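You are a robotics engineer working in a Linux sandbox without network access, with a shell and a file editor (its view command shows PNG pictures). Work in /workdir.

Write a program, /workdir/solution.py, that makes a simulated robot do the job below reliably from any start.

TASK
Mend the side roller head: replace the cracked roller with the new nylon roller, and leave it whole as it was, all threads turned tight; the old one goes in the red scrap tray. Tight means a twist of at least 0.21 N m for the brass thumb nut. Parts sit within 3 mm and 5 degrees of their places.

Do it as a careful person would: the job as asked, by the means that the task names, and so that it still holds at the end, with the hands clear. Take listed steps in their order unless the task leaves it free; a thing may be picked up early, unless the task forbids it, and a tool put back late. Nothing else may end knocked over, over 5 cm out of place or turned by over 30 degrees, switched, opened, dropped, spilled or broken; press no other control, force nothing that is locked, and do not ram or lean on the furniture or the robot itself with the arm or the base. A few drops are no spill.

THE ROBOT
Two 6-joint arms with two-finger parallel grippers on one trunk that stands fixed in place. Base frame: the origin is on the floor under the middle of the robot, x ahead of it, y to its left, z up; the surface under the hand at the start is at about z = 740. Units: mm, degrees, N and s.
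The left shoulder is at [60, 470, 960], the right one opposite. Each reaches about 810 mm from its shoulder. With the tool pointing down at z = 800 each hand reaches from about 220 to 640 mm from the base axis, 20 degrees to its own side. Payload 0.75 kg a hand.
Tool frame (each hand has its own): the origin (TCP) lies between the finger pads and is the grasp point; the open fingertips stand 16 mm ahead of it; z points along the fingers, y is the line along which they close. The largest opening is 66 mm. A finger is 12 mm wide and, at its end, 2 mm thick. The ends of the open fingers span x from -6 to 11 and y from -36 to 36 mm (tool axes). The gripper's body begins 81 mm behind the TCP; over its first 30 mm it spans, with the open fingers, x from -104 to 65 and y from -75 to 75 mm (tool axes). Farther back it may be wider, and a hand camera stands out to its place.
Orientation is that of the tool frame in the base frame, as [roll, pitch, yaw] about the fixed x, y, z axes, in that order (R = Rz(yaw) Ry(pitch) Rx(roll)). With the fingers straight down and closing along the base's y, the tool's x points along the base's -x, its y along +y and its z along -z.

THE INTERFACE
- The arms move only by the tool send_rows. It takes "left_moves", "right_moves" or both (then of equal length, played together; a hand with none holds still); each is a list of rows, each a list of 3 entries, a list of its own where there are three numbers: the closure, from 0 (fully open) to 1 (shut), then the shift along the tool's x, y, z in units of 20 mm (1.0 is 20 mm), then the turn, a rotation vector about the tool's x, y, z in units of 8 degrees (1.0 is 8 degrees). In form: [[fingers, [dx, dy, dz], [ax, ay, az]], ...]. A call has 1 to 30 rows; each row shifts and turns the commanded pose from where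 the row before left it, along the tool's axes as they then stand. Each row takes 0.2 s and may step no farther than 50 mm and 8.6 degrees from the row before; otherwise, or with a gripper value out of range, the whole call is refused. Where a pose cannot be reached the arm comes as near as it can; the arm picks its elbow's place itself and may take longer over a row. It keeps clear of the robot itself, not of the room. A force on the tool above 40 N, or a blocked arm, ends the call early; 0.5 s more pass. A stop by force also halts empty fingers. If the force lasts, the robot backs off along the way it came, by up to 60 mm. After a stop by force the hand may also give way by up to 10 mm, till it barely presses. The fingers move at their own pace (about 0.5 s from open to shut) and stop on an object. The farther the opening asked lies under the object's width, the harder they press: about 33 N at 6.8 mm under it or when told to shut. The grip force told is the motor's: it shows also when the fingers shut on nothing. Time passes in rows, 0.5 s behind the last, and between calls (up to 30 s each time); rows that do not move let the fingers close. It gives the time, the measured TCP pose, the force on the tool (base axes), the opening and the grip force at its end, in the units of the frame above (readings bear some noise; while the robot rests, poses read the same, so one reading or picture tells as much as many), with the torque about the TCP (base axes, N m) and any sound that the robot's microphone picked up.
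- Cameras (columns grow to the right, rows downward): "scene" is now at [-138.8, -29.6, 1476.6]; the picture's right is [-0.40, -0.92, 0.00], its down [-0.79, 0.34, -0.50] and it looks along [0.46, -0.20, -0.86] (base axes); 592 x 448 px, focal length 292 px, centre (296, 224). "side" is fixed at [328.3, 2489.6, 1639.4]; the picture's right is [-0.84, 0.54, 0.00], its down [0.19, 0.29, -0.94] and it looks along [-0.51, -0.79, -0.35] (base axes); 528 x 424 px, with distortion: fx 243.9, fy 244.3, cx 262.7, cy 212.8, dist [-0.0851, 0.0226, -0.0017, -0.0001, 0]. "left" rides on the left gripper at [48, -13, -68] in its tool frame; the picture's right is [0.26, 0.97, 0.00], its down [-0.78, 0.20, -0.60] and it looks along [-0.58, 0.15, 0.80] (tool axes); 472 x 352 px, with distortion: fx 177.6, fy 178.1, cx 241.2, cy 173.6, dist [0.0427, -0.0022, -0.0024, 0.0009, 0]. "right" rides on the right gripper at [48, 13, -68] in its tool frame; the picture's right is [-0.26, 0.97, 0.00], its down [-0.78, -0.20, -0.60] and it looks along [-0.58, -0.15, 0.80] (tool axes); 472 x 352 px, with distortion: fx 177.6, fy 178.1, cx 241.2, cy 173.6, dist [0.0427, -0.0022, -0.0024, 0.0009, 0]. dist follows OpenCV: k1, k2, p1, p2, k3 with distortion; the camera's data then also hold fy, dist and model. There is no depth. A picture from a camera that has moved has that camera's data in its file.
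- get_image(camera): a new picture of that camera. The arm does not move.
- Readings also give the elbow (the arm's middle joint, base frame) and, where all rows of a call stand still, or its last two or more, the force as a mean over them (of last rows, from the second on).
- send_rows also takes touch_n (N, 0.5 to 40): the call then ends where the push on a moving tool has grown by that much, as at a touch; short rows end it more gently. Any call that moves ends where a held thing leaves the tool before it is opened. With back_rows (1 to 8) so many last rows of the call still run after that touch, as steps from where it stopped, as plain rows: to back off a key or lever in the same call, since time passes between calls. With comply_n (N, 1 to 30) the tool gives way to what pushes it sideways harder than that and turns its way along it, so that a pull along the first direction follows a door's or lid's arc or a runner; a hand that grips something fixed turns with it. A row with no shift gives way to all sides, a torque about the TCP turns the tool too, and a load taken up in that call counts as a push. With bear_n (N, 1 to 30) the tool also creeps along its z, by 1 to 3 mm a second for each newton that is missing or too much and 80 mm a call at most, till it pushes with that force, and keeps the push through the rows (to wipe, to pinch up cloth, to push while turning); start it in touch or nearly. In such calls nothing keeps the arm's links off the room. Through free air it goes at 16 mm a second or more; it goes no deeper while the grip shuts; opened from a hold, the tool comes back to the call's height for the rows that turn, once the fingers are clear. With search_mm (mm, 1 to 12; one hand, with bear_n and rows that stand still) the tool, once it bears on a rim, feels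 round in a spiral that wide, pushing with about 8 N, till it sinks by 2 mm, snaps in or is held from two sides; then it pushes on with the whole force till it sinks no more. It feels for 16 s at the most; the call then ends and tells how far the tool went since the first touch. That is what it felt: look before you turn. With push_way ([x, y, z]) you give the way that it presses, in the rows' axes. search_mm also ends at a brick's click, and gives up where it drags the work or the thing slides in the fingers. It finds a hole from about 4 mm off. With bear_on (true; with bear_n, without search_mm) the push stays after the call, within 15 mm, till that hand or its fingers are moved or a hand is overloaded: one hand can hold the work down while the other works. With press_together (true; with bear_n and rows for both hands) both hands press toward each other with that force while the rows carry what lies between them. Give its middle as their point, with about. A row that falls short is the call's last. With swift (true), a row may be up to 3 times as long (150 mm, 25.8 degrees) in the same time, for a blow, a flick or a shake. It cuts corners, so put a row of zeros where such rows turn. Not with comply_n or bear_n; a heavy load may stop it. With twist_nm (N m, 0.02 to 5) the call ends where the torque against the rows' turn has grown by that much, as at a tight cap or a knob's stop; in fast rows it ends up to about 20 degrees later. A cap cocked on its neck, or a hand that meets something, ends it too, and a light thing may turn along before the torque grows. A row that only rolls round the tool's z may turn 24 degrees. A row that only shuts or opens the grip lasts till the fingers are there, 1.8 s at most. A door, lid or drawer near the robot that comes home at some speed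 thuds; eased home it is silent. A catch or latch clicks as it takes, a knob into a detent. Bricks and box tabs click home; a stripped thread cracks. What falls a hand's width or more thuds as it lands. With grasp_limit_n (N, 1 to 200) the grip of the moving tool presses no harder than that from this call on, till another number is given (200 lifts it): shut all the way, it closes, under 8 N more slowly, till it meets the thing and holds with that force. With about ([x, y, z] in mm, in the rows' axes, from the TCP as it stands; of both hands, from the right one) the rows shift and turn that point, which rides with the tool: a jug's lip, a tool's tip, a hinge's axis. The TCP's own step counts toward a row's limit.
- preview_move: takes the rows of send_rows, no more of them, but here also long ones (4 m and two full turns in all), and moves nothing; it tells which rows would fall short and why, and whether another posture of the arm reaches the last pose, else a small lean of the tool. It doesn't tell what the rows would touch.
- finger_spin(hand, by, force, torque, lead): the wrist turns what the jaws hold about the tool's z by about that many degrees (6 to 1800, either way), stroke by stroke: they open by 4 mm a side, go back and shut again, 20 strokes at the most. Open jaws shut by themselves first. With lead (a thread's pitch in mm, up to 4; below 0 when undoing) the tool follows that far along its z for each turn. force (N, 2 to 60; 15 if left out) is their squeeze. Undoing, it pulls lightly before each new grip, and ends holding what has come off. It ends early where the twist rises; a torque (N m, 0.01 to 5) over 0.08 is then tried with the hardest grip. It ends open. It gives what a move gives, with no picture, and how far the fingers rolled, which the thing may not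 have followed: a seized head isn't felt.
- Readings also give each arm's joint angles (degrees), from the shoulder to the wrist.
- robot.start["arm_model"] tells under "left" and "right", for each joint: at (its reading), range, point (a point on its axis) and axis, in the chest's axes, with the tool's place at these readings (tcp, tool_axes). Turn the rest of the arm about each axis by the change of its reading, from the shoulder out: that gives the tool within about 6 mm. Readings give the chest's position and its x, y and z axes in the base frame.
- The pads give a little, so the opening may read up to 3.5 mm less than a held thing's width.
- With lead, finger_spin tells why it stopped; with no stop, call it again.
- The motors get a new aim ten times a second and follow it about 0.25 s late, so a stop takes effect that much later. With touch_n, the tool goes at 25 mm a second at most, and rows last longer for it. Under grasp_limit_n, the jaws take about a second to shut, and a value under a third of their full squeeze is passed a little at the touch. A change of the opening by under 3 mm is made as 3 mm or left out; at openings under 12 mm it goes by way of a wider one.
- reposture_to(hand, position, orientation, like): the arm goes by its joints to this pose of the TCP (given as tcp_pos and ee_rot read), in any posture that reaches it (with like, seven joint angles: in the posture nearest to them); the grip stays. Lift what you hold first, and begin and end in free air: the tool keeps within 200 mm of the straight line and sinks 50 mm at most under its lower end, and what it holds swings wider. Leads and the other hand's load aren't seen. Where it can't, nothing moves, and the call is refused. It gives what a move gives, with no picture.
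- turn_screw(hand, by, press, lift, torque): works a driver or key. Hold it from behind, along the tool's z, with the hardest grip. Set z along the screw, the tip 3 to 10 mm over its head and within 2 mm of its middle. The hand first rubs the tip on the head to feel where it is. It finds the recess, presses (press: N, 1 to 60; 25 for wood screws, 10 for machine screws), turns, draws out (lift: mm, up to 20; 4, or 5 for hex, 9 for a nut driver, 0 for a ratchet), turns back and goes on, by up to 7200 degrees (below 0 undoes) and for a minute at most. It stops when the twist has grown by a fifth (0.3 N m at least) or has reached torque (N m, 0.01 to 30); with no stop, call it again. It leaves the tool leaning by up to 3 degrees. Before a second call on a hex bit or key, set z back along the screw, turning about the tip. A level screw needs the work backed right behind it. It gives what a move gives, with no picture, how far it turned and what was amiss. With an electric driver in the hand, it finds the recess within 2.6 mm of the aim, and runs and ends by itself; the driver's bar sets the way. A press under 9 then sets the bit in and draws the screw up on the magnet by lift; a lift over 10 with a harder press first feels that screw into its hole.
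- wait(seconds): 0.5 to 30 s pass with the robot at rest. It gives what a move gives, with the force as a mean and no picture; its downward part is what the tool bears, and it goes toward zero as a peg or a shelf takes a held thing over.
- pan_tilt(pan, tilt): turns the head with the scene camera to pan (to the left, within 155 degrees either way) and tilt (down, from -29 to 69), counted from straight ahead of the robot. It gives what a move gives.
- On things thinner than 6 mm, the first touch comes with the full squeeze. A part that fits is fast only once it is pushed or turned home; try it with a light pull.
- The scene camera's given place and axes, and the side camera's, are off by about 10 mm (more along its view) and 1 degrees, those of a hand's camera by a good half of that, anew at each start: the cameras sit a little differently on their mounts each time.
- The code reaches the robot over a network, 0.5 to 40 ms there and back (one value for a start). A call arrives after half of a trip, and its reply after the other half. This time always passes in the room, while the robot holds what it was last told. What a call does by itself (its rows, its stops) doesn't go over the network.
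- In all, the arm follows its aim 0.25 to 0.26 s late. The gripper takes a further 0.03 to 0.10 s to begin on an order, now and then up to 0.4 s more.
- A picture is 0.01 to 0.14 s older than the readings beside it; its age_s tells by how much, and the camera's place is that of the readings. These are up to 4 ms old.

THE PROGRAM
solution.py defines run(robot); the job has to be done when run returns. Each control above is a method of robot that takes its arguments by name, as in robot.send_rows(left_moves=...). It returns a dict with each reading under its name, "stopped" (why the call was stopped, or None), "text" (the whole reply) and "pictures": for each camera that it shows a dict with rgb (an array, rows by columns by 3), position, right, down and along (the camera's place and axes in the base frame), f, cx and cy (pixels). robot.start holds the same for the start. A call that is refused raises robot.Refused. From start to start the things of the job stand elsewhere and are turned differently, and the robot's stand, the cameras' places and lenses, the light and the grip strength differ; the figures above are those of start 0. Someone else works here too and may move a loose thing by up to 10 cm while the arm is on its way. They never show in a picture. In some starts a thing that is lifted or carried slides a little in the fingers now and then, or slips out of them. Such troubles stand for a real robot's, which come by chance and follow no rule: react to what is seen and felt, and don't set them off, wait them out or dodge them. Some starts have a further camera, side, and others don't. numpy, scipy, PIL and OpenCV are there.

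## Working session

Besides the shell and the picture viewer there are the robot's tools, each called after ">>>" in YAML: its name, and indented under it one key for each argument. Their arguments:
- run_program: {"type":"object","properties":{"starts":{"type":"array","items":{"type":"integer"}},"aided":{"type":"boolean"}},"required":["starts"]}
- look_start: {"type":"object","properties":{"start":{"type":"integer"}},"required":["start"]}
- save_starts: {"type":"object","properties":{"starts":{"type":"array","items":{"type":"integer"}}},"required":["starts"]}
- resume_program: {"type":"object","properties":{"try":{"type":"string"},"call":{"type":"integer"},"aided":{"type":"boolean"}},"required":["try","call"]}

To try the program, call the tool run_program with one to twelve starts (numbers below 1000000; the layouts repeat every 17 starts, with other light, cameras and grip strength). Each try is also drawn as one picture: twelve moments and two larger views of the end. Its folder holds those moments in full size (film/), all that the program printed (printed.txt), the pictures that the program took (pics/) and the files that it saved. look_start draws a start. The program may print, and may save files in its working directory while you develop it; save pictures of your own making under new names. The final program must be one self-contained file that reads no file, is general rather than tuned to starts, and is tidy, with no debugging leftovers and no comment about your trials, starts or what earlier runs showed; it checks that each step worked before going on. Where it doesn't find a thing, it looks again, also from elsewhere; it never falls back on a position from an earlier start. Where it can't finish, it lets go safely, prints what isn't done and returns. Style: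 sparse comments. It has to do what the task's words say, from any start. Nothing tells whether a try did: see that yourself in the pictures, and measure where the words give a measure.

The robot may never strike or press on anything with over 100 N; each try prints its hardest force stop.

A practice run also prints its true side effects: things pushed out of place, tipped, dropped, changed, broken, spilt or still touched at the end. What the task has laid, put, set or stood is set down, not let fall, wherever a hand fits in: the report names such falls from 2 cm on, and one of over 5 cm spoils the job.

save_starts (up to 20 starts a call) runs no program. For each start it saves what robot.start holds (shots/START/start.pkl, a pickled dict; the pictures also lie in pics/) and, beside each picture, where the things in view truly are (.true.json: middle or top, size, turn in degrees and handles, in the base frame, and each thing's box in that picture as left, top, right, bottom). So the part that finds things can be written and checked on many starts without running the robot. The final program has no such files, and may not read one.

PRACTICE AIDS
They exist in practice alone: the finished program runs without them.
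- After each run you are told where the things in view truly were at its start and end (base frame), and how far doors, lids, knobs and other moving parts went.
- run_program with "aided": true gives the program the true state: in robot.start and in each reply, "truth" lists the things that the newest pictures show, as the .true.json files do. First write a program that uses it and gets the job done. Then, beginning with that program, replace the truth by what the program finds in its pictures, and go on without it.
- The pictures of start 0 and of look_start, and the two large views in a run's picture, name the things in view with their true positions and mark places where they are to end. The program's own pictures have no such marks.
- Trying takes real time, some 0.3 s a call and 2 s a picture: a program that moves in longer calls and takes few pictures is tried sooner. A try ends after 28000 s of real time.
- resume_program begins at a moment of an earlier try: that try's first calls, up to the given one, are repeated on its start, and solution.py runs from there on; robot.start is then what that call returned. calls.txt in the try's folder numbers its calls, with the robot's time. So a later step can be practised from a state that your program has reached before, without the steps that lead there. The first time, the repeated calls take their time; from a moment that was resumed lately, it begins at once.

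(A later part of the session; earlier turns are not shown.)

```bash
cd /workdir && cat src/a_geo.py src/b_see.py
```

```text
"""Replace the cracked roller of the side roller head.

Units are mm and degrees. Places are kept in the head's frame: its origin lies on the bench under
the middle post, y runs along the row of posts, z points up. The arms read their own pose only
roughly, so each one keeps a model of its errors and corrects it from its hand camera.
"""
from itertools import combinations, product

import cv2
import numpy as np
from scipy.ndimage import map_coordinates

UP = np.array([0., 0., 1.])
BENCH_Z = 740.


class Failed(Exception):
    """A step has not worked."""


# ---------------------------------------------------------------- geometry

def rot(v):
    return cv2.Rodrigues(np.radians(np.array(v, float)))[0]


def rotvec(R):
    s = np.array([R[2, 1] - R[1, 2], R[0, 2] - R[2, 0], R[1, 0] - R[0, 1]]) / 2
    angle = np.arctan2(np.linalg.norm(s), (np.trace(R) - 1) / 2)
    return np.degrees(angle * unit(s) if angle < 3.1 else cv2.Rodrigues(R)[0].ravel())


def frame(R=np.eye(3), p=(0, 0, 0)):
    T = np.eye(4)
    T[:3, :3], T[:3, 3] = R, p
    return T


def shift(x=0., y=0., z=0.):
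    return frame(p=(x, y, z))


def yawed(angle):
    return frame(rot([0, 0, angle]))


def bearing(v):
    return np.degrees(np.arctan2(v[1], v[0]))


def wrapped(angle, period=360):
    return (angle + period / 2) % period - period / 2


def apart(A, B):
    return np.hypot(*(A - B)[:2, 3])


def upright(T):
    return shift(*T[:3, 3]) @ yawed(bearing(T[:, 0]))


def inv(T):
    return frame(T[:3, :3].T, -T[:3, :3].T @ T[:3, 3])


def apply(T, points):
    return np.asarray(points, float) @ T[:3, :3].T + T[:3, 3]


def unit(v):
    return v / np.maximum(np.linalg.norm(v, axis=-1, keepdims=True), 1e-12)


def twist(x):
    return frame(rot(x[3:]), x[:3])


def untwist(T):
    return np.r_[T[:3, 3], rotvec(T[:3, :3])]


def turn_about(point, v):
    R = rot(v)
    return frame(R, point - R @ point)


def gap(A, B):
    """Shift and turn from pose A to pose B, in the axes that both are given in."""
    return np.r_[B[:3, 3] - A[:3, 3], rotvec(B[:3, :3] @ A[:3, :3].T)]


def nudge(T, d):
    return frame(rot(d[3:]) @ T[:3, :3], T[:3, 3] + d[:3])


def from_axes(axes, p):
    U, _, V = np.linalg.svd(np.array(axes, float).T)
    return frame(U @ V, p)


def tilt(T):
    return np.degrees(np.arccos(np.clip(T[2, 2], -1, 1)))


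def spread(*sigmas):
    return np.diag(np.square(np.array(sigmas, float)))


# ---------------------------------------------------------------- shapes

def circle(r, z):
    a = np.linspace(0, 2 * np.pi, int(np.clip(np.pi * r, 20, 72)), endpoint=False)
    return np.c_[r * np.cos(a), r * np.sin(a), z + 0 * a], np.c_[-np.sin(a), np.cos(a), 0 * a]


class Box:
    def __init__(self, lo, hi, holes=()):
        self.lo, self.hi, self.holes = np.array(lo, float), np.array(hi, float), holes
        self.profile = np.array([(hi[0], lo[2]), (hi[0], hi[2])], float)

    def outline(self, eye):
        """Points and tangents of the edges that face the eye."""
        points, tangents = [], []
        for x, r in self.holes:
            p, t = circle(r, self.hi[2])
            points.append(p + [x, 0, 0])
            tangents.append(t)
        for a in range(3):
            b, c = (a + 1) % 3, (a + 2) % 3
            n = max(1, int((self.hi[a] - self.lo[a]) / 3))
            for pb, sb in ((self.lo[b], -1), (self.hi[b], 1)):
                for pc, sc in ((self.lo[c], -1), (self.hi[c], 1)):
                    if (eye[b] - pb) * sb > 0 or (eye[c] - pc) * sc > 0:
                        p = np.empty((n, 3))
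                        p[:, a] = self.lo[a] + (np.arange(n) + .5) / n * (self.hi[a] - self.lo[a])
                        p[:, b], p[:, c] = pb, pc
                        points.append(p)
                        tangents.append(np.tile(np.eye(3)[a], (n, 1)))
        return np.vstack(points), np.vstack(tangents)

    def hit(self, eye, rays, shrink):
        """Distance at which each ray enters the shape."""
        rays = np.where(abs(rays) < 1e-9, 1e-9, rays)
        a, b = (self.lo + shrink - eye) / rays, (self.hi - shrink - eye) / rays
        near, far = np.minimum(a, b).max(1), np.maximum(a, b).min(1)
        return np.where((near < far) & (near > 0), near, np.inf)

    def distance(self, points):
        return np.linalg.norm(points - np.clip(points, self.lo, self.hi), axis=1)


class Lathe:
    """A turned shape: its profile of (r, z) from the foot up, and the circles that show as edges."""

    def __init__(self, profile, circles):
        self.profile, self.circles = np.array(profile, float), circles
        r, height = self.profile.max(0)
        self.lo, self.hi = np.array([-r, -r, 0]), np.array([r, r, height])
        self.bands = [(a, b) for a, b in zip(self.profile, self.profile[1:]) if b[1] > a[1]]

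    def outline(self, eye):
        parts = [circle(r, z) for r, z in self.circles]
        for (a, b), (c, d) in zip([(np.zeros(2), self.profile[0])] + self.bands, self.bands):
            if np.allclose(b, c) and tuple(b) not in self.circles:
                p, t = circle(*b)
                out = unit(p * [1, 1, 0])
                faces = [((out * e[1] - UP * e[0]) * (eye - p)).sum(1) > 0 for e in (b - a, d - c)]
                parts.append((p[faces[0] != faces[1]], t[faces[0] != faces[1]]))
        far, way = np.hypot(eye[0], eye[1]), np.arctan2(eye[1], eye[0])
        for a, b in self.bands:
            e = unit(b - a)
            cos = (e[1] * a[0] - e[0] * (a[1] - eye[2])) / (e[1] * far + 1e-9)
            if abs(cos) < 1:
                n = max(1, int(np.linalg.norm(b - a) / 2))
                r, z = (a + (np.arange(n)[:, None] + .5) / n * (b - a)).T
                for angle in (way + np.arccos(cos), way - np.arccos(cos)):
                    out = np.array([np.cos(angle), np.sin(angle), 0])
                    parts.append((r[:, None] * out + z[:, None] * UP, np.tile(e[0] * out + e[1] * UP, (n, 1))))
        return np.vstack([p for p, _ in parts]), np.vstack([t for _, t in parts])

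    def hit(self, eye, rays, shrink):
        best = np.full(len(rays), np.inf)
        dz = np.where(abs(rays[:, 2]) < 1e-6, 1e-6, rays[:, 2])
        for a, b in self.bands:
            k = (b[0] - a[0]) / (b[1] - a[1])
            r = a[0] - shrink + k * (eye[2] - a[1])
            ends = [(z - eye[2]) / dz for z in (a[1] + shrink * (k == 0), b[1] - shrink * (k == 0))]
            t0, t1 = np.minimum(*ends), np.maximum(*ends)
            A = rays[:, 0] ** 2 + rays[:, 1] ** 2 - (k * dz) ** 2 + 1e-12
            B = rays[:, :2] @ eye[:2] - r * k * dz
            C = eye[:2] @ eye[:2] - r * r
            root = (-B - np.sqrt(np.maximum(B * B - A * C, 0))) / A
            through_wall = np.where((B * B > A * C) & (root >= t0) & (root <= t1), root, np.inf)
            t = np.where(A * t0 * t0 + 2 * B * t0 + C < 0, t0, through_wall)
            best = np.minimum(best, np.where(t > 0, t, np.inf))
        return best

    def distance(self, points):
        out = np.hypot(points[:, 0], points[:, 1]) - self.hi[0]
        return np.hypot(np.maximum(out, 0), points[:, 2] - np.clip(points[:, 2], 0, self.hi[2]))


def lying(shape, angle):
    """The pose of a shape tipped over by the angle: its middle above the origin, its lowest point at z = 0."""
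    R = rot([0, angle, 0])
    return frame(R, [-R[0, 2] * shape.hi[2] / 2, 0, (shape.profile @ [abs(R[2, 0]), -R[2, 2]]).max()])


def middle(shape, pose):
    return apply(pose, (shape.lo + shape.hi) / 2)


POSTS = {-85: 119, 0: 105, 85: 119}
BASE = Box((-42, -130, 0), (42, 130, 16))
BAR = Box((-110, -14, 0), (110, 14, 12), [(x, 4.6) for x in POSTS])
NUT = Lathe([(7, 0), (7, 5), (14.6, 5), (14.6, 16)], [(4.3, 0), (14.6, 5), (14.6, 16), (4.3, 16)])
STEEL = Lathe([(19.2, 0), (19.2, 16), (22.9, 16), (22.9, 28)], [(8, 0), (19.2, 0), (22.9, 16), (22.9, 28), (8, 28)])
NYLON = Lathe([(28, 0), (28, 12), (26.9, 15), (24.4, 20), (21.8, 25), (20.6, 30), (20, 35), (19.6, 40)],
              [(8, 0), (28, 0), (19.6, 40), (8, 40)])
AXLES = [(Lathe([(14, 16), (14, 24), (7.5, 24), (7.5, 91.5), (6, 93), (4, 93), (4, top - 1.6), (2.8, top - .4)],
                [(14, 24), (2.8, top - .4)]), shift(0, y)) for y, top in POSTS.items()]


# ---------------------------------------------------------------- pictures

def finger_edges(width):
    """The straight edges of both fingers in the tool frame: [finger, edge, end, xyz]."""
    inner, outer = np.array([-1.65, -.07, 16]), np.array([8.05, 1.99, 16])
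    a, b = np.array([-.372, .103, -1]), np.array([.197, .433, -1])
    edges = np.array([(inner + 45 * a, inner + 1.5 * a), ((-.2, -.06, 16), (6.6, 0, 16)),
                      (outer + 1.5 * b, outer + 22 * b)]) + [0, width / 2, 0]
    return np.array([edges * [1, -1, 1], edges])


class View:
    def __init__(self, picture, width):
        self.rgb, self.width = picture['rgb'], width
        self.read = from_axes([picture[k] for k in ('right', 'down', 'along')], picture['position'])
        self.focal = np.array([picture['f'], picture.get('fy', picture['f'])])
        self.centre = np.array([picture['cx'], picture['cy']])
        self.lens = np.array(picture.get('dist', np.zeros(5)), float)
        self.image = cv2.GaussianBlur(self.rgb.astype(np.float32), (0, 0), .7)
        soft = cv2.GaussianBlur(self.image, (0, 0), 1.2)
        self.gx, self.gy = cv2.Sobel(soft, -1, 1, 0) / 8, cv2.Sobel(soft, -1, 0, 1) / 8
        self.size = np.array(self.rgb.shape[1::-1])
        self.hidden = np.zeros(self.rgb.shape[:2], bool)

    def distort(self, x):
        k1, k2, p1, p2, k3 = self.lens
        a, b = x[..., 0], x[..., 1]
        r2 = np.minimum(a * a + b * b, 6)
        g = 1 + r2 * (k1 + r2 * (k2 + r2 * k3))
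        return np.stack([a * g + 2 * p1 * a * b + p2 * (r2 + 2 * a * a),
                         b * g + 2 * p2 * a * b + p1 * (r2 + 2 * b * b)], -1)

    def pixels(self, points):
        return self.distort(points[..., :2] / np.maximum(points[..., 2:], 1e-3)) * self.focal + self.centre

    def rays(self, uv):
        x = goal = (np.asarray(uv, float) - self.centre) / self.focal
        for _ in range(8):
            x = x + goal - self.distort(x)
        return unit(np.concatenate([x, np.ones_like(x[..., :1])], -1))

    def colours(self, uv):
        return np.stack([map_coordinates(self.image[..., c], [uv[..., 1], uv[..., 0]], order=1, mode='nearest')
                         for c in range(3)], -1)

    def index(self, uv):
        u = np.clip(np.round(uv), 0, self.size - 1).astype(int)
        return u[..., 1], u[..., 0]

    def inside(self, uv):
        return ((uv > 3) & (uv < self.size - 4)).all(-1)

    def shows(self, uv):
        return self.inside(uv) & ~self.hidden[self.index(uv)]

    def hide_fingers(self, mount):
        mask = np.zeros(self.hidden.shape, np.uint8)
        t = np.linspace(0, 1, 20)[:, None]
        for side, ((a1, a0), _, (b0, b1)) in zip((-1, 1), finger_edges(self.width)):
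            rim = np.vstack([b0 + (2.6 - 2.675 * t) * (b1 - b0), a0 + (1.735 * t - .035) * (a1 - a0)])
            uv = self.pixels(apply(inv(mount), rim))
            far = [uv[-1] + 3 * (uv[-1] - uv[-6]), [uv[0, 0] + side * 900, 1500], uv[0] + 8 * (uv[0] - uv[6])]
            cv2.fillPoly(mask, [np.clip(np.vstack([uv, far]), -5000, 5000).round().astype(np.int32)], 1)
        self.hidden = cv2.dilate(mask, np.ones((7, 7), np.uint8)) > 0

    def edges_near(self, uv, normals, reach):
        """Offset along each normal to the likeliest edge, and that edge's strength."""
        s = np.arange(-reach - 1.5, reach + 1.51, .5)
        line = self.colours(uv[:, None] + s[:, None] * normals[:, None])
        d, s = np.linalg.norm(line[:, 2:] - line[:, :-2], axis=2), s[2:-2]
        peaks = (d[:, 1:-1] >= d[:, :-2]) & (d[:, 1:-1] > d[:, 2:])
        score = np.where(peaks, np.sqrt(d[:, 1:-1]) * np.exp(-.5 * (s / reach) ** 2), 0)
        i, j = np.arange(len(uv)), score.argmax(1)
        a, b, c = d[i, j], d[i, j + 1], d[i, j + 2]
        fine = .25 * np.clip((a - c) / np.minimum(a - 2 * b + c, -1e-6), -1, 1)
        return s[j] + fine, np.where(peaks.any(1), b, 0)

    def best_slide(self, uv, normals, reach):
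        """The shift of an outline, in pixels, that lays it best on the picture's edges, and how well."""
        steps = np.arange(-reach, reach + 1, 2)
        slides = np.stack(np.meshgrid(steps, steps), -1).reshape(-1, 2)
        keep = slice(None, None, 1 + len(uv) // 150)
        at, nx, ny = self.index(uv[keep] + slides[:, None]), normals[keep, :1], normals[keep, 1:]
        gx, gy = self.gx[at], self.gy[at]
        across, along = np.linalg.norm(gx * nx + gy * ny, axis=2), np.linalg.norm(gx * ny - gy * nx, axis=2)
        score = (np.clip(across - along, 0, 5) * ~self.hidden[at]).mean(1)
        return slides[score.argmax()], score.max()

    def on_plane(self, T, uv, z):
        """Where the pixels' rays meet the height z of a frame whose pose in the camera is T."""
        eye, rays = inv(T)[:3, 3], self.rays(uv) @ T[:3, :3]
        return eye + rays * (z - eye[2]) / np.minimum(rays[..., 2:], -1e-3)

    def blobs(self, test, least):
        """The pixels of each patch whose colour passes the test, largest first."""
        mask = test(*self.image.transpose(2, 0, 1) + 5) & ~self.hidden
        n, labels, stats, _ = cv2.connectedComponentsWithStats(mask.astype(np.uint8))
        large = sorted((i for i in range(1, n) if stats[i, 4] >= least), key=lambda i: -stats[i, 4])
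        return [np.argwhere(labels == i)[:, ::-1] for i in large]

    def lines(self):
        """The ends of the picture's long straight edges."""
        edges = cv2.Canny(self.image.astype(np.uint8), 20, 50) * ~self.hidden
        found = cv2.HoughLinesP(edges, 1, np.pi / 360, 25, minLineLength=30, maxLineGap=5)
        return [] if found is None else found.reshape(-1, 2, 2)


def silhouette(T, bodies):
    """Points and tangents, in the camera, of the edges that bodies (shape, pose) in frame T show."""
    placed = [(shape, T @ pose) for shape, pose in bodies]
    lines = [(shape.outline(inv(pose)[:3, 3]), pose) for shape, pose in placed]
    edges = np.vstack([np.c_[apply(pose, p), t @ pose[:3, :3].T] for (p, t), pose in lines])
    return edges[~covered(edges[:, :3], placed)]


def outline(view, T, bodies, covers=()):
    """The bodies' edge points that the picture shows, with their pixels and normals.

    Covers (shape, pose in the camera) only hide."""
    edges = silhouette(T, bodies)
    points = edges[:, :3]
    keep = (points[:, 2] > .45 * np.linalg.norm(points, axis=1)) & view.shows(view.pixels(points))
    points, tangents = np.hsplit(edges[keep & ~covered(points, covers)], 2)
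    uv = view.pixels(points)
    t = unit(view.pixels(points + .05 * tangents) - uv)
    return apply(inv(T), points), uv, np.c_[-t[:, 1], t[:, 0]]


def covered(points, placed):
    far, hidden = np.linalg.norm(points, axis=1), np.zeros(len(points), bool)
    for shape, pose in placed:
        hidden |= shape.hit(inv(pose)[:3, 3], unit(points) @ pose[:3, :3], .3) < far - .3
    return hidden


def slopes(view, T, points, normals):
    """How far each edge point moves along its normal for a unit twist of its frame."""
    uv = view.pixels(apply(T, points))
    return np.stack([((view.pixels(apply(T @ twist(d), points)) - uv) * normals).sum(1) * 100
                     for d in np.eye(6) / 100], 1)


class Fit:
    """A pose fitted to a picture's edges, from a guess T whose own twist has covariance cov."""

    def __init__(self, view, T, cov, bodies, covers=(), slide=0, reaches=(6, 4, 3, 2, 2)):
        self.x, self.T, self.cov, self.quality, self.count = np.zeros(6), T, cov, 0., 0
        self.uv = self.agrees = None
        prior = np.linalg.inv(cov)
        for reach in ((0,) if slide else ()) + reaches:
            points, uv, normals = outline(view, self.T, bodies, covers)
            if len(uv) < 25:
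                self.quality = 0.
                return
            if reach:
                offset, strength = view.edges_near(uv, normals, reach)
            else:
                offset, strength = normals @ view.best_slide(uv, normals, slide)[0], np.full(len(uv), 15.)
            J, step, scale = slopes(view, self.T, points, normals), np.zeros(6), reach or 6
            for n in range(8):
                miss = (offset - J @ step) / (scale / (4 if n > 1 else 2)) if reach else 0
                weight = np.clip(strength / 15, 0, 1) / (1 + miss ** 2) ** 2 / (scale / 2) ** 2
                info = J.T @ (J * weight[:, None]) + prior
                step = np.linalg.solve(info, J.T @ (weight * offset) - prior @ self.x)
            self.T = self.T @ twist(step)
            self.x = untwist(inv(T) @ self.T)
        self.cov, self.count = np.linalg.inv(info), len(uv)
        self.uv, self.agrees = uv, (abs(offset - J @ step) < .8) & (strength > 5)
        self.quality, self.evidence = self.agrees.mean(), (self.agrees * np.minimum(strength, 60) - 5).sum()
        self.surprise = np.sqrt(self.x @ prior @ self.x)


def find_mount(views, given):
    """The camera's true pose in the tool frame, from the dark fingers at several openings."""
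    t = np.linspace(0, 1, 25)[:, None, None, None]

    def edge_points(view, mount):
        edges = finger_edges(view.width)
        points = edges[:, :, 0] + t * (edges[:, :, 1] - edges[:, :, 0])
        uv = view.pixels(apply(inv(mount), points))
        d = unit(uv[-1] - uv[0]) * [[[1]], [[-1]]]
        normals = np.broadcast_to(np.stack([-d[..., 1], d[..., 0]], -1), uv.shape)
        keep = view.inside(uv)
        keep[np.arange(25) % 4 > 0, :, 1] = False
        return points[keep], uv[keep], normals[keep]

    grid = np.mgrid[-12:12.1:1.2, -12:12.1:1.2, -18:22:2.5].reshape(3, -1).T
    score = 0
    for view in views:
        points, _, normals = edge_points(view, given)
        uv = view.pixels(apply(inv(given), points) - grid[:, None])
        light = np.log(view.image.mean(2) + 15)
        score += np.clip(light[view.index(uv + 3 * normals)] - light[view.index(uv - 3 * normals)], 0, .5).mean(1)
    mount = given @ frame(p=grid[score.argmax()])
    for reach in (6, 4, 3, 2, 2):
        J, offset, strength = [], [], []
        for view in views:
            points, uv, normals = edge_points(view, mount)
            o, s = view.edges_near(uv, normals, reach)
            at = uv + o[:, None] * normals
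            outward = view.colours(at + 1.5 * normals).sum(1) > view.colours(at - 1.5 * normals).sum(1)
            J.append(slopes(view, inv(mount), points, normals))
            offset.append(o)
            strength.append(s * outward)
        J, offset, strength, step = np.vstack(J), np.concatenate(offset), np.concatenate(strength), np.zeros(6)
        for _ in range(10):
            weight = np.clip(strength / 25, 0, 1) / (1 + ((offset - J @ step) / (reach / 4)) ** 2) ** 2
            step = np.linalg.solve(J.T @ (J * weight[:, None]) + .05 * np.eye(6), J.T @ (weight * offset))
        mount = inv(twist(step)) @ mount
    return twist([0, .15, 0, 0, -.25, .12]) @ mount, np.mean((abs(offset - J @ step) < .5) & (strength > 5))


def tints(view, uv):
    """The colours inside an outline, against the picture's cast and the brightness around the outline."""
    hull = cv2.convexHull(uv.astype(np.float32))[:, 0]
    centre = (hull.max(0) + hull.min(0)) / 2
    cast = np.median(view.image[~view.hidden], 0) + 5
    around = np.median(view.colours(hull + 7 * unit(hull - centre))) + 5
    inside = np.vstack([centre + share * (hull - centre) for share in (.55, .7, .85)])
    return (view.colours(inside) + 5) / (cast / cast.mean() * around)


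def sweep(view, T, shape, nodes, covers, most=16):
    """The likeliest poses of a shape: its outline is slid over the picture around each of the nodes."""
    found = []
    for node in nodes:
        point = middle(shape, node)
        seen = apply(T, point)
        if seen[2] < .5 * np.linalg.norm(seen) or not view.shows(view.pixels(seen)):
            continue
        bodies = [(shape, shift())]
        _, uv, normals = outline(view, T @ node, bodies, covers)
        if len(uv) > .4 * len(silhouette(T @ node, bodies)):
            slide, score = view.best_slide(uv, normals, int(30 * view.focal[0] / seen[2]) + 1)
            found.append((score, shift(*view.on_plane(T, view.pixels(seen) + slide, point[2]) - point) @ node))
    best = []
    for _, pose in sorted(found, key=lambda entry: -entry[0]):
        if len(best) < most and all(np.linalg.norm(middle(shape, pose - other)) > 15 for other in best):
            best.append(pose)
    return best
```

```bash
cd /workdir && cat src/c_arm.py; cat dev/harness.py dev/patch.py dev/trace.py
```

```text
# ---------------------------------------------------------------- arms

JOINTS = [0, 1, 3, 4, 5, 6]
FRICTION = np.array([.08, .5, .2, .1, .1, .1])
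OFFSETS = (1.2, 1.5, 2.5, 3, 3, 2)
WOBBLE = (.7, .7, .7, .2, .2, .15)
SPAN = 594.
PLAY = spread(*np.ones(6), *np.zeros(12))
STILL = np.zeros(6)


def pointing(lean):
    """The tool's turn in an upright frame: down, with its back leaning toward that frame's x."""
    return frame(rot([0, lean, 0]) @ rot([180, 0, 0]))


def lean_in(held):
    """The tool's lean in the frame of a part that has this pose in the tool."""
    return np.degrees(np.arctan2(-held[0, 2], -held[2, 2]))


class Arm:
    """One arm. Poses that go in and out are those of the true tool, in the head's frame."""

    def __init__(self, robot, side):
        self.robot, self.side = robot, side
        start, model = robot.start, robot.start['arm_model'][side]
        self.chest = from_axes(start['chest axes'], start['chest position'])
        self.axes = unit(np.array(model['axis'])[JOINTS])
        self.points, self.zero, self.limits = (np.array(model[k])[JOINTS] for k in ('point', 'at', 'range'))
        self.tool = from_axes(model['tool_axes'], model['tcp'])
        self.closure, self.lag = 0., np.zeros(6)
        self.load = self.held = None
        self.head, self.errors = shift(z=BENCH_Z), np.zeros(12)
        self.cov = spread(*OFFSETS, *WOBBLE, 1e-3, 1e-3, 3, .3, .3, 1e-3)
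        self.note(start)
        self.seen_at = self.q
        self.given = self.mount = inv(self.kinematics(self.q)[0]) @ View(start['pictures'][side], 0).read

    def note(self, reply):
        self.reply, side = reply, self.side
        r, p, y = reply[side + '_ee_rot']
        read = frame(rot([0, 0, y]) @ rot([0, p, 0]) @ rot([r, 0, 0]), reply[side + '_tcp_pos'])
        self.q = self.solve(read, np.array(reply[side + '_joint angles'])[JOINTS])
        self.width = reply[side + '_width']

    def kinematics(self, q):
        T, axes, points = self.chest, [], []
        for axis, point, angle in zip(self.axes, self.points, q - self.zero):
            axes.append(T[:3, :3] @ axis)
            points.append(apply(T, point))
            T = T @ turn_about(point, axis * angle)
        T, axes = T @ self.tool, np.array(axes)
        return T, np.vstack([np.radians(np.cross(axes, T[:3, 3] - points)).T, axes.T])

    def solve(self, goal, q):
        for _ in range(30):
            T, J = self.kinematics(q)
            d = gap(T, goal)
            if abs(d).max() < .005:
                break
            step = np.linalg.solve(J.T @ J + 1e-4 * np.eye(6), J.T @ d)
            q = q + step / max(1, abs(step).max() / 15)
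        return q

    def pose(self, q=None, errors=None):
        errors = self.errors if errors is None else errors
        return inv(self.head) @ nudge(self.kinematics((self.q if q is None else q) + errors[:6])[0], errors[6:])

    def joints(self, pose, near):
        q = self.solve(nudge(self.head @ pose, -self.errors[6:]), near + self.errors[:6]) - self.errors[:6]
        inside = (q > self.limits[:, 0]).all() and (q < self.limits[:, 1]).all()
        if not inside or abs(gap(self.pose(q), pose)).max() > .5:
            raise Failed(f'the {self.side} arm does not reach {pose[:3, 3].round()}')
        return q

    def shoulder(self):
        return apply(inv(self.head) @ self.chest, self.points[1])

    def stretch(self, pose):
        wrist = apply(inv(self.tool), self.points[4])
        return np.linalg.norm(apply(pose, wrist) - self.shoulder())

    def suits(self, pose):
        """Whether the arm takes the pose with its elbow and wrist well bent."""
        if not 265 < self.stretch(pose) <= SPAN:
            return False
        try:
            q = self.joints(pose, self.zero * [1, 1, 1, 0, 1, 0])
        except Failed:
            return False
        return abs(q[3]) < 95 and 25 < q[4] < 118 and abs(q[5]) < 160

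    def within_reach(self, pose):
        """The pose, shifted toward the shoulder or away from it as far as the arm's length demands."""
        step = 3 * unit((self.shoulder() - pose[:3, 3])[:2])
        for _ in range(150):
            stretch = self.stretch(pose)
            if 255 < stretch < SPAN - 5:
                break
            pose = shift(*step * np.sign(stretch - 400)) @ pose
        return pose

    def facing(self, point):
        """An upright frame at the point whose x axis points to the shoulder."""
        return shift(*point) @ yawed(bearing(self.shoulder() - point))

    def vantage(self, point, distance, lean=20):
        return self.within_reach(self.facing(point) @ pointing(lean) @ shift(z=-distance))

    # ---- seeing

    def look(self):
        view = View(self.robot.get_image(camera=self.side)['pictures'][self.side], self.width)
        view.q = self.q = self.solve(view.read @ inv(self.given), self.q)
        view.hide_fingers(self.mount)
        return view

    def camera(self, view, errors=None):
        return self.pose(view.q, errors) @ self.mount

    def expect(self, view):
        """Let the local part of the error model fade; give the head's pose in the camera and its slopes."""
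        keep = np.exp(-np.linalg.norm((view.q - self.seen_at) / (12, 12, 20, 30, 30, 80)))
        fade = np.r_[np.ones(6), np.full(6, keep), np.ones(6)]
        self.errors, self.cov, self.seen_at = self.errors * fade[:12], self.cov * np.outer(fade, fade), view.q
        self.cov[6:12, 6:12] += spread(*WOBBLE) * (1 - keep ** 2 * .9)
        camera = self.camera(view)
        A = [untwist(camera @ inv(self.camera(view, self.errors + d))) * 100 for d in np.eye(12) / 100]
        return inv(camera), np.c_[np.array(A).T, np.eye(6)]

    def learn(self, x, cov, A):
        """Take in that the head shows twisted by x from where it was expected, with covariance cov."""
        S = A @ self.cov @ A.T
        gain = self.cov @ A.T @ np.linalg.inv(S)
        step = gain @ x
        self.errors, self.head = self.errors + step[:12], self.head @ twist(step[12:])
        self.cov = self.cov - gain @ (S - cov) @ gain.T

    def anchor(self, view, T):
        """Take the head to stand where this picture has it, at pose T in the camera."""
        found = upright(self.camera(view) @ T)
        self.head = self.head @ shift(z=-found[2, 3]) @ found
        self.cov[12:, 12:] += spread(40, 40, 0, 0, 0, 10)
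        expected, A = self.expect(view)
        self.learn(untwist(inv(expected) @ T), spread(2, 2, 3, .7, .7, .5), A)

    # ---- moving

    def rows(self, rows, **options):
        """Send rows of (shift, turn) in the tool's axes. True if the move was stopped early."""
        moves = [[self.closure, (np.array(d[:3]) / 20).tolist(), (np.array(d[3:]) / 8).tolist()] for d in rows]
        for i in range(0, len(moves), 30):
            self.note(self.robot.send_rows(**{self.side + '_moves': moves[i:i + 30]}, **options))
            stopped = ''.join(str(why or '') for key, why in self.reply.items() if key.startswith('stopped'))
            if stopped:
                self.lag = np.zeros(6)
            if 'left the tool' in stopped or self.load and not self.holds(self.load):
                raise Failed(f'a part has slipped out of the {self.side} hand')
            if stopped:
                return True
        return False

    def steps(self, aims):
        """The rows that lead from the first set of joint angles through the others."""
        poses, rows = [self.kinematics(q)[0] for q in aims], []
        for before, after in zip(poses, poses[1:]):
            d = untwist(inv(before) @ after)
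            n = int(max(np.linalg.norm(d[:3]) / 49, np.linalg.norm(d[3:]) / 8.5)) + 1
            rows += [np.r_[d[:3] @ rot(d[3:] * i / n), d[3:]] / n for i in range(n)]
        return rows

    def follow(self, poses, lead=5, origin=None, first=(), **options):
        """Run through the poses, one a row, leading each joint by its friction. True if stopped early.

        With an origin the rows count from there and take no notice of the readings."""
        q, lag = self.q if origin is None else self.joints(origin, self.q), self.lag
        aims = [q + lag]
        for pose in poses:
            before, q = q, self.joints(pose, q)
            lag = np.clip(lag + (q - before) * lead, -FRICTION, FRICTION)
            aims.append(q + lag)
        if self.rows(list(first) + self.steps(aims), **options):
            return True
        behind = aims[-1] - self.q
        behind[1] += (behind[2] - lag[2]) / 2
        stuck = (abs(aims[-1] - aims[0]) < 3 * FRICTION) & (origin is None)
        self.lag = np.where(stuck, np.clip(behind, -FRICTION, FRICTION), lag)
        return False

    def split(self, pose):
        """Position, lean and roll of a pose. The roll counts from where the wrist is in the middle of its range."""
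        lean = unit(np.cross(pose[:3, 2], UP)) * tilt(pose @ pointing(0))
        ahead = bearing(self.shoulder() - pose[:3, 3]) % 360
        return np.r_[pose[:3, 3], lean[:2], ahead + wrapped(bearing(rot(-lean) @ pose[:3, 0]) - ahead)]

    def between(self, start, goal, step):
        """Poses in even steps from the start to the goal, both included."""
        a, b = self.split(start), self.split(goal)
        n = int(max(np.linalg.norm((b - a)[:3]) / step, np.linalg.norm((b - a)[3:]) / 7)) + 1
        return [frame(rot([*c[3:5], 0]), c[:3]) @ yawed(c[5]) @ pointing(0) for c in np.linspace(a, b, n + 1)]

    def go(self, *goals, step=25., **options):
        """Move through the goals; the hand leans a little for one that lies just too far. True if stopped early."""
        poses = [self.pose()]
        for goal in goals:
            while SPAN + 8 < self.stretch(goal) < SPAN + 35:
                goal = turn_about(apply(goal, [0, 0, 10]), self.facing(goal[:3, 3])[:3, 1] / 2) @ goal
            poses += self.between(poses[-1], goal, step)[1:]
        return self.follow(poses[1:], **options)

    def tip(self):
        return self.held if self.load else shift(z=16)

    def fine_rates(self, q):
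        """Elbow and wrist rates for a unit shift of the tip along x, y and z and a unit turn about the vertical."""
        here = self.pose(q) @ self.tip()
        J = np.array([gap(here, self.pose(q + d) @ self.tip()) * 100 for d in np.eye(6)[2:] / 100]).T
        return np.vstack([np.zeros((2, 4)), np.linalg.inv(J[[0, 1, 2, 5]])])

    def above(self, goal, height):
        """The pose from which a glide ends at the goal with the tool as it should stand."""
        q = self.joints(goal, self.q)
        for _ in range(4):
            q = q + self.fine_rates(q)[:, 2] * height / 4
        return self.pose(q)

    def miss(self, goal):
        return gap(self.pose() @ self.tip(), goal @ self.tip())[[0, 1, 2, 5]]

    def trim(self, way):
        """Shift the tip a little along x, y and z and turn it about the vertical. True if stopped early.

        Waist and shoulder stick the most, so they keep still: the elbow lowers the hand, the wrist aims it."""
        step = self.fine_rates(self.q) @ way
        return self.rows(self.steps([self.q + self.lag + step * share for share in (0, .4, 1)]))

    def glide(self, goal, short=0.):
        """Come down to the goal, or to so much above it. False if something is in the way."""
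        for _ in range(16):
            x, y, z, yaw = self.miss(goal)
            if (-z < short + 1.2 or self.trim([.7 * x, .7 * y, np.clip(z + short, -5, -2), .7 * yaw])
                    or self.reply[self.side + '_ft_force'][2] > 14):
                break
        return -self.miss(goal)[2] < short + 3

    def grip(self, width):
        self.closure = float(np.clip(1 - width / 66, 0, 1))
        self.rows([STILL] * 2)
        return self.width

    def take_on(self, part, held):
        """Count the part as the load. The jaws have centred it and set it square."""
        self.load, self.held = part, shift(held[0, 3], 0, held[2, 3]) @ inv(pointing(lean_in(held)))
        part.on_head = False

    def holds(self, part):
        return part.width - 6 < self.width < 2 * part.shape.hi[1] + 5

    def twist_felt(self):
        return -self.kinematics(self.q)[0][:3, 2] @ self.reply[self.side + '_moment']


# ================= development harness =================
import sys, time, pickle, traceback
np.set_printoptions(precision=2, suppress=True, linewidth=220)
LOG = []
T0 = time.time()


class Proxy:
    def __init__(s, robot):
        s._r = robot; s.start = robot.start; s.Refused = robot.Refused; s.n = 0; s.t = robot.start.get('time_s', 0); s.truth = None
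        LOG.append(('start', {}, robot.start))

    def __getattr__(s, name):
        def f(**k):
            r = getattr(s._r, name)(**k); s.n += 1; s.t = r.get('time_s', s.t); s.truth = r.get('truth') or s.truth
            LOG.append((name, k, r)); return r
        return f


def dump(view, name, uv=None, agrees=None, scale=2):
    img = cv2.resize(view.rgb, None, fx=scale, fy=scale, interpolation=cv2.INTER_CUBIC)
    if uv is not None:
        for i, (u, v) in enumerate(uv):
            ok = agrees is None or agrees[i]
            cv2.circle(img, (int(round((u + .5) * scale - .5)), int(round((v + .5) * scale - .5))), 1, (0, 255, 0) if ok else (255, 0, 0), -1)
    cv2.imwrite(name + '.jpg', img[..., ::-1])


def say(*a):
    print(f'[{ROBOT.n} t={ROBOT.t:.0f} r={time.time() - T0:.0f}]', *a, flush=True)


def wrap(robot, body):
    global ROBOT
    ROBOT = Proxy(robot); old = sys.stdout; sys.stdout = open('out.txt', 'w')
    try:
        body(ROBOT)
    except Exception:
        traceback.print_exc(file=sys.stdout); print(traceback.format_exc()[-300:], file=old)
    finally:
        sys.stdout.flush(); sys.stdout = old
        pickle.dump(LOG, open('log.pkl', 'wb'))
def patch_job(job):
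    for p in job.parts + job.nylons + job.steels + job.nuts + [job.bar]:
        ref = thumb_nut('', 85) if p.shape is NUT else tie_bar() if p.shape is BAR else steel_roller(0) if p.shape is STEEL else nylon_roller(0)
        for k in ('belt', 'side', 'opening', 'tips', 'width'): setattr(p, k, getattr(ref, k))
    for p in job.steels: p.looks = dark
    if hasattr(job, 'new') and job.new not in job.parts: job.parts.append(job.new)
    return job


# ================= development tracing =================
import os, functools
DEPTH=[0]; FITS=[]
def short(x):
    if isinstance(x,Arm): return x.side[0].upper()
    if isinstance(x,Part): return x.name
    if callable(x): return x.__name__
    if isinstance(x,View): return 'view'+('' if getattr(x,'anchored',0) else '(free)')
    if isinstance(x,np.ndarray) and x.shape==(4,4): return str(np.round(x[:3,3],1))
    if isinstance(x,np.ndarray): return 'array'
    if isinstance(x,(float,np.floating)): return f'{x:.2f}'
    if isinstance(x,(tuple,list)): return '('+' '.join(short(y) for y in x[:3])+')'
    return str(x)
def state(arm):
    P=arm.pose(); s=f'tcp{P[:3,3].round(1)} w{arm.width}'
    if arm.load:
        Q=P@arm.held; s+=f' load{Q[:3,3].round(1)} tilt{rotvec(Q[:3,:3]@upright(Q)[:3,:3].T)[:2].round(1)}'+(f' yaw{bearing(Q[:,0]):.2f}' if arm.load.shape is BAR else '')
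    return s+f" F{arm.reply[arm.side+'_ft_force']} tw{arm.twist_felt():.2f}"
def truth_of(part,arm):
    t=ROBOT.truth or []; t=t if isinstance(t,list) else t['things']
    key='brass' if part.shape is NUT else 'bar' if part.shape is BAR else 'steel' if part.shape is STEEL else 'crack' if 'crack' in part.name else 'nylon'
    c=[(apply(inv(arm.head),a['centre']),a.get('tilt',0)) for a in t if key in a['name'] and 'centre' in a]
    return ' '.join(f'{p.round()}t{k:.0f}' for p,k in c if abs(p[0])>12 or k>5 or abs(abs(p[1])-85)>12)
def traced(cls,name,post=None):
    f=getattr(cls,name)
    def g(self,*a,**k):
        DEPTH[0]+=1
        try: r=f(self,*a,**k)
        except Exception as e:
            say(' '*DEPTH[0]+name,*map(short,a),'RAISED',type(e).__name__,e); raise
        finally: DEPTH[0]-=1
        arm=self if isinstance(self,Arm) else next((x for x in a if isinstance(x,Arm)),None)
        say(' '*DEPTH[0]+name,*map(short,a),'->',short(r),*([post(self,a,r)] if post else [state(arm)] if arm else []))
        return r
    setattr(cls,name,g)
_fit=Fit.__init__
def fit_init(self,view,T,cov,bodies,*a,**k):
    _fit(self,view,T,cov,bodies,*a,**k); self.n=len(bodies); view.__dict__.setdefault('fits',[]).append(self)
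Fit.__init__=fit_init
def show(view):
    F=[f for f in view.__dict__.get('fits',[]) if f.uv is not None]; G=[f for f in F if f.quality>.5] or F[-1:]
    view.__dict__.setdefault('no',ROBOT.n)
    dump(view,f'v{view.no:03d}',np.vstack([f.uv for f in G]) if G else None,np.concatenate([f.agrees for f in G]) if G else None)
    new=F[view.__dict__.get('told',0):]; view.told=len(F)
    return ' | '.join(f"{'head' if f.n>1 else 'part'} q{f.quality:.2f} n{f.count} x{f.x.round(1)}" for f in sorted(new,key=lambda f:-f.quality)[:3])
LAST=[None]
traced(Job,'observe',lambda j,a,r:LAST.__setitem__(0,r) or show(r))
traced(Job,'spot',lambda j,a,r:short(a[1].pose)+f' tilt{tilt(a[1].pose):.0f} TRUE '+truth_of(a[1],a[0])+' '+show(LAST[0]))
traced(Job,'sightings',lambda j,a,r:' '.join(f'tilt{tilt(p):.0f}' for p in r[:3])+' TRUE '+truth_of(a[1],a[0])+' '+show(LAST[0]))
for n in 'plain_grip any_grip'.split(): traced(Job,n,lambda j,a,r:'') if n=='any_grip' else None
traced(Job,'height_on_post',lambda j,a,r:show(a[1]))
traced(Job,'find_tray',lambda j,a,r:short(j.tray))
traced(Job,'calibrate',lambda j,a,r:untwist(inv(a[0].given)@a[0].mount))
traced(Job,'find_head',lambda j,a,r:str(untwist(a[0].head))+str(a[0].errors[:6]))
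for n in 'find_cracked make_handy pick_up free_hand pull_clear swing_open clasp draw_off lower set_down slip_on stroke unscrew screw_down let_go reach_for'.split(): traced(Job,n)
traced(Arm,'glide')
traced(Job,'colours_around',lambda j,a,r:f'n{len(r)} red{red(*r.T).mean():.2f}')
_rows=Arm.rows
def rows_(self,rows,**k):
    try: return _rows(self,rows,**k)
    finally:
        r=self.reply; e={a:b for a,b in r.items() if a not in ROBOT.start and a!='truth' and 'mean' not in a and 'allow' not in a and 'so far' not in a}
        e={a:b for a,b in e.items() if not(a.startswith('stopped in') and ('touch_n' in k or 'twist_nm' in k) and 'grew' in b)}
        if e: say('      NOTE',str(e)[:330],state(self) if 'search_mm' in k else '')
Arm.rows=rows_
def save(job,i):
    arms=job.arms
    for a in arms: a.robot=None
    job.robot=None
    import copyreg
    names={id(v):k for k,v in globals().items() if isinstance(v,(Box,Lathe)) or callable(v) and k in('golden','yellowed','grey','white','dark')}
    class P(pickle.Pickler):
        def persistent_id(s,o):
            if isinstance(o,type) and o.__name__ in('Job','Arm','Part'): return o.__name__
            return names.get(id(o))
    P(open(f'job{i}.pkl','wb')).dump(job)
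    for a in arms: a.robot=ROBOT
    job.robot=ROBOT; say(f'===== checkpoint {i} call {CALL0+ROBOT.n}')
def restore(path,note=True):
    class U(pickle.Unpickler):
        def persistent_load(s,k): return globals()[k]
    job=U(open('/workdir/runs/'+path,'rb')).load(); job.robot=ROBOT
    for a in job.arms*note: a.robot=ROBOT; a.note(ROBOT.start)
    return patch_job(job)
def loud(job,step,i):
    def f(*parts):
        try: step(*parts)
        except Failed as e:
            say('FAILED TRY:',e); save(job,f'{i}_{CALL0+ROBOT.n}'); raise
    return f
def pick_checkpoint(robot):
    """Sets FROM, STEP, CALL0; gives the job and whether it resumes in the middle of a step."""
    import glob,re
    global FROM,STEP,CALL0
    best=[]; st=robot.start
    far=lambda r:sum(np.abs(np.array(r[s+'_tcp_pos'])-st[s+'_tcp_pos']).sum() for s in('left','right'))
    dirs=sum([glob.glob('/workdir/runs/'+a+'*') for a in FROM.split()],[])
    for d in dirs:
        for t,i,c in re.findall(r't=(\d+).*checkpoint (\S+) call (\d+)',open(d+'/out.txt').read()):
            if abs(float(t)-st['time_s'])<1.5:
                j=restore(os.path.basename(d)+f'/job{i}.pkl',False)
                best.append((round(sum(np.abs(np.array(a.reply[a.side+'_tcp_pos'])-st[a.side+'_tcp_pos']).sum() for a in j.arms)),-int(i.split('_')[0]),i,os.path.basename(d),int(c)))
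    if best and min(best)[0]<6:
        e,_,i,FROM,CALL0=min(best); STEP=-_; say('resuming',FROM,i,CALL0,e)
        return restore(f'{FROM}/job{i}.pkl'),'_' in i
    for d in dirs:
        out=open(d+'/out.txt').read()
        for n,t in re.findall(r'\[(\d+) t=(\d+).*left the tool',out):
            if abs(float(t)-st['time_s'])<1.5:
                L=pickle.load(open(d+'/log.pkl','rb')); n=int(n)
                if far(L[n][2])>6: continue
                STEP=max(int(i) for i,c in re.findall(r'checkpoint (\d+) call (\d+)',out) if int(c)<n); FROM=os.path.basename(d); CALL0=n
                job=restore(f'{FROM}/job{STEP}.pkl'); side=next(k for k in L[n][1] if k.endswith('_moves'))[:-6]
                arm=job.active=getattr(job,side); arm.closure=L[n][1][side+'_moves'][-1][0]; part=job.steps()[STEP-1][2]
                if 'stroke' not in next((l for l in out.splitlines() if l.startswith(f'[{n} ') and 'RAISED' in l),'stroke'):
                    arm.load,arm.held,part.on_head=part,inv(part.grasp(tilt(arm.pose()@pointing(0)))),False
                say('resuming at a slip',FROM,STEP,n,part.name,state(arm)); return job,True
    raise RuntimeError('no checkpoint')
def body(robot):
    job,broken=pick_checkpoint(robot) if FROM and robot.start['time_s']>0 else (Job(robot),False)
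    if STEP==0: save(job,0); job.attempt(loud(job,job.survey,0))
    for i,(name,step,part) in enumerate(job.steps(),1):
        if i<STEP or i>=UNTIL: continue
        if broken:
            def step(*parts,real=step,first=[1]):
                if first: first.pop(); raise Failed('resumed')
                real(*parts)
        else: save(job,i)
        say('=====',name); job.attempt(loud(job,step,i),part); broken=False
    save(job,UNTIL)
    if UNTIL>=12: job.attempt(job.withdraw); say('ALL DONE')
def run(robot): wrap(robot,body)
```

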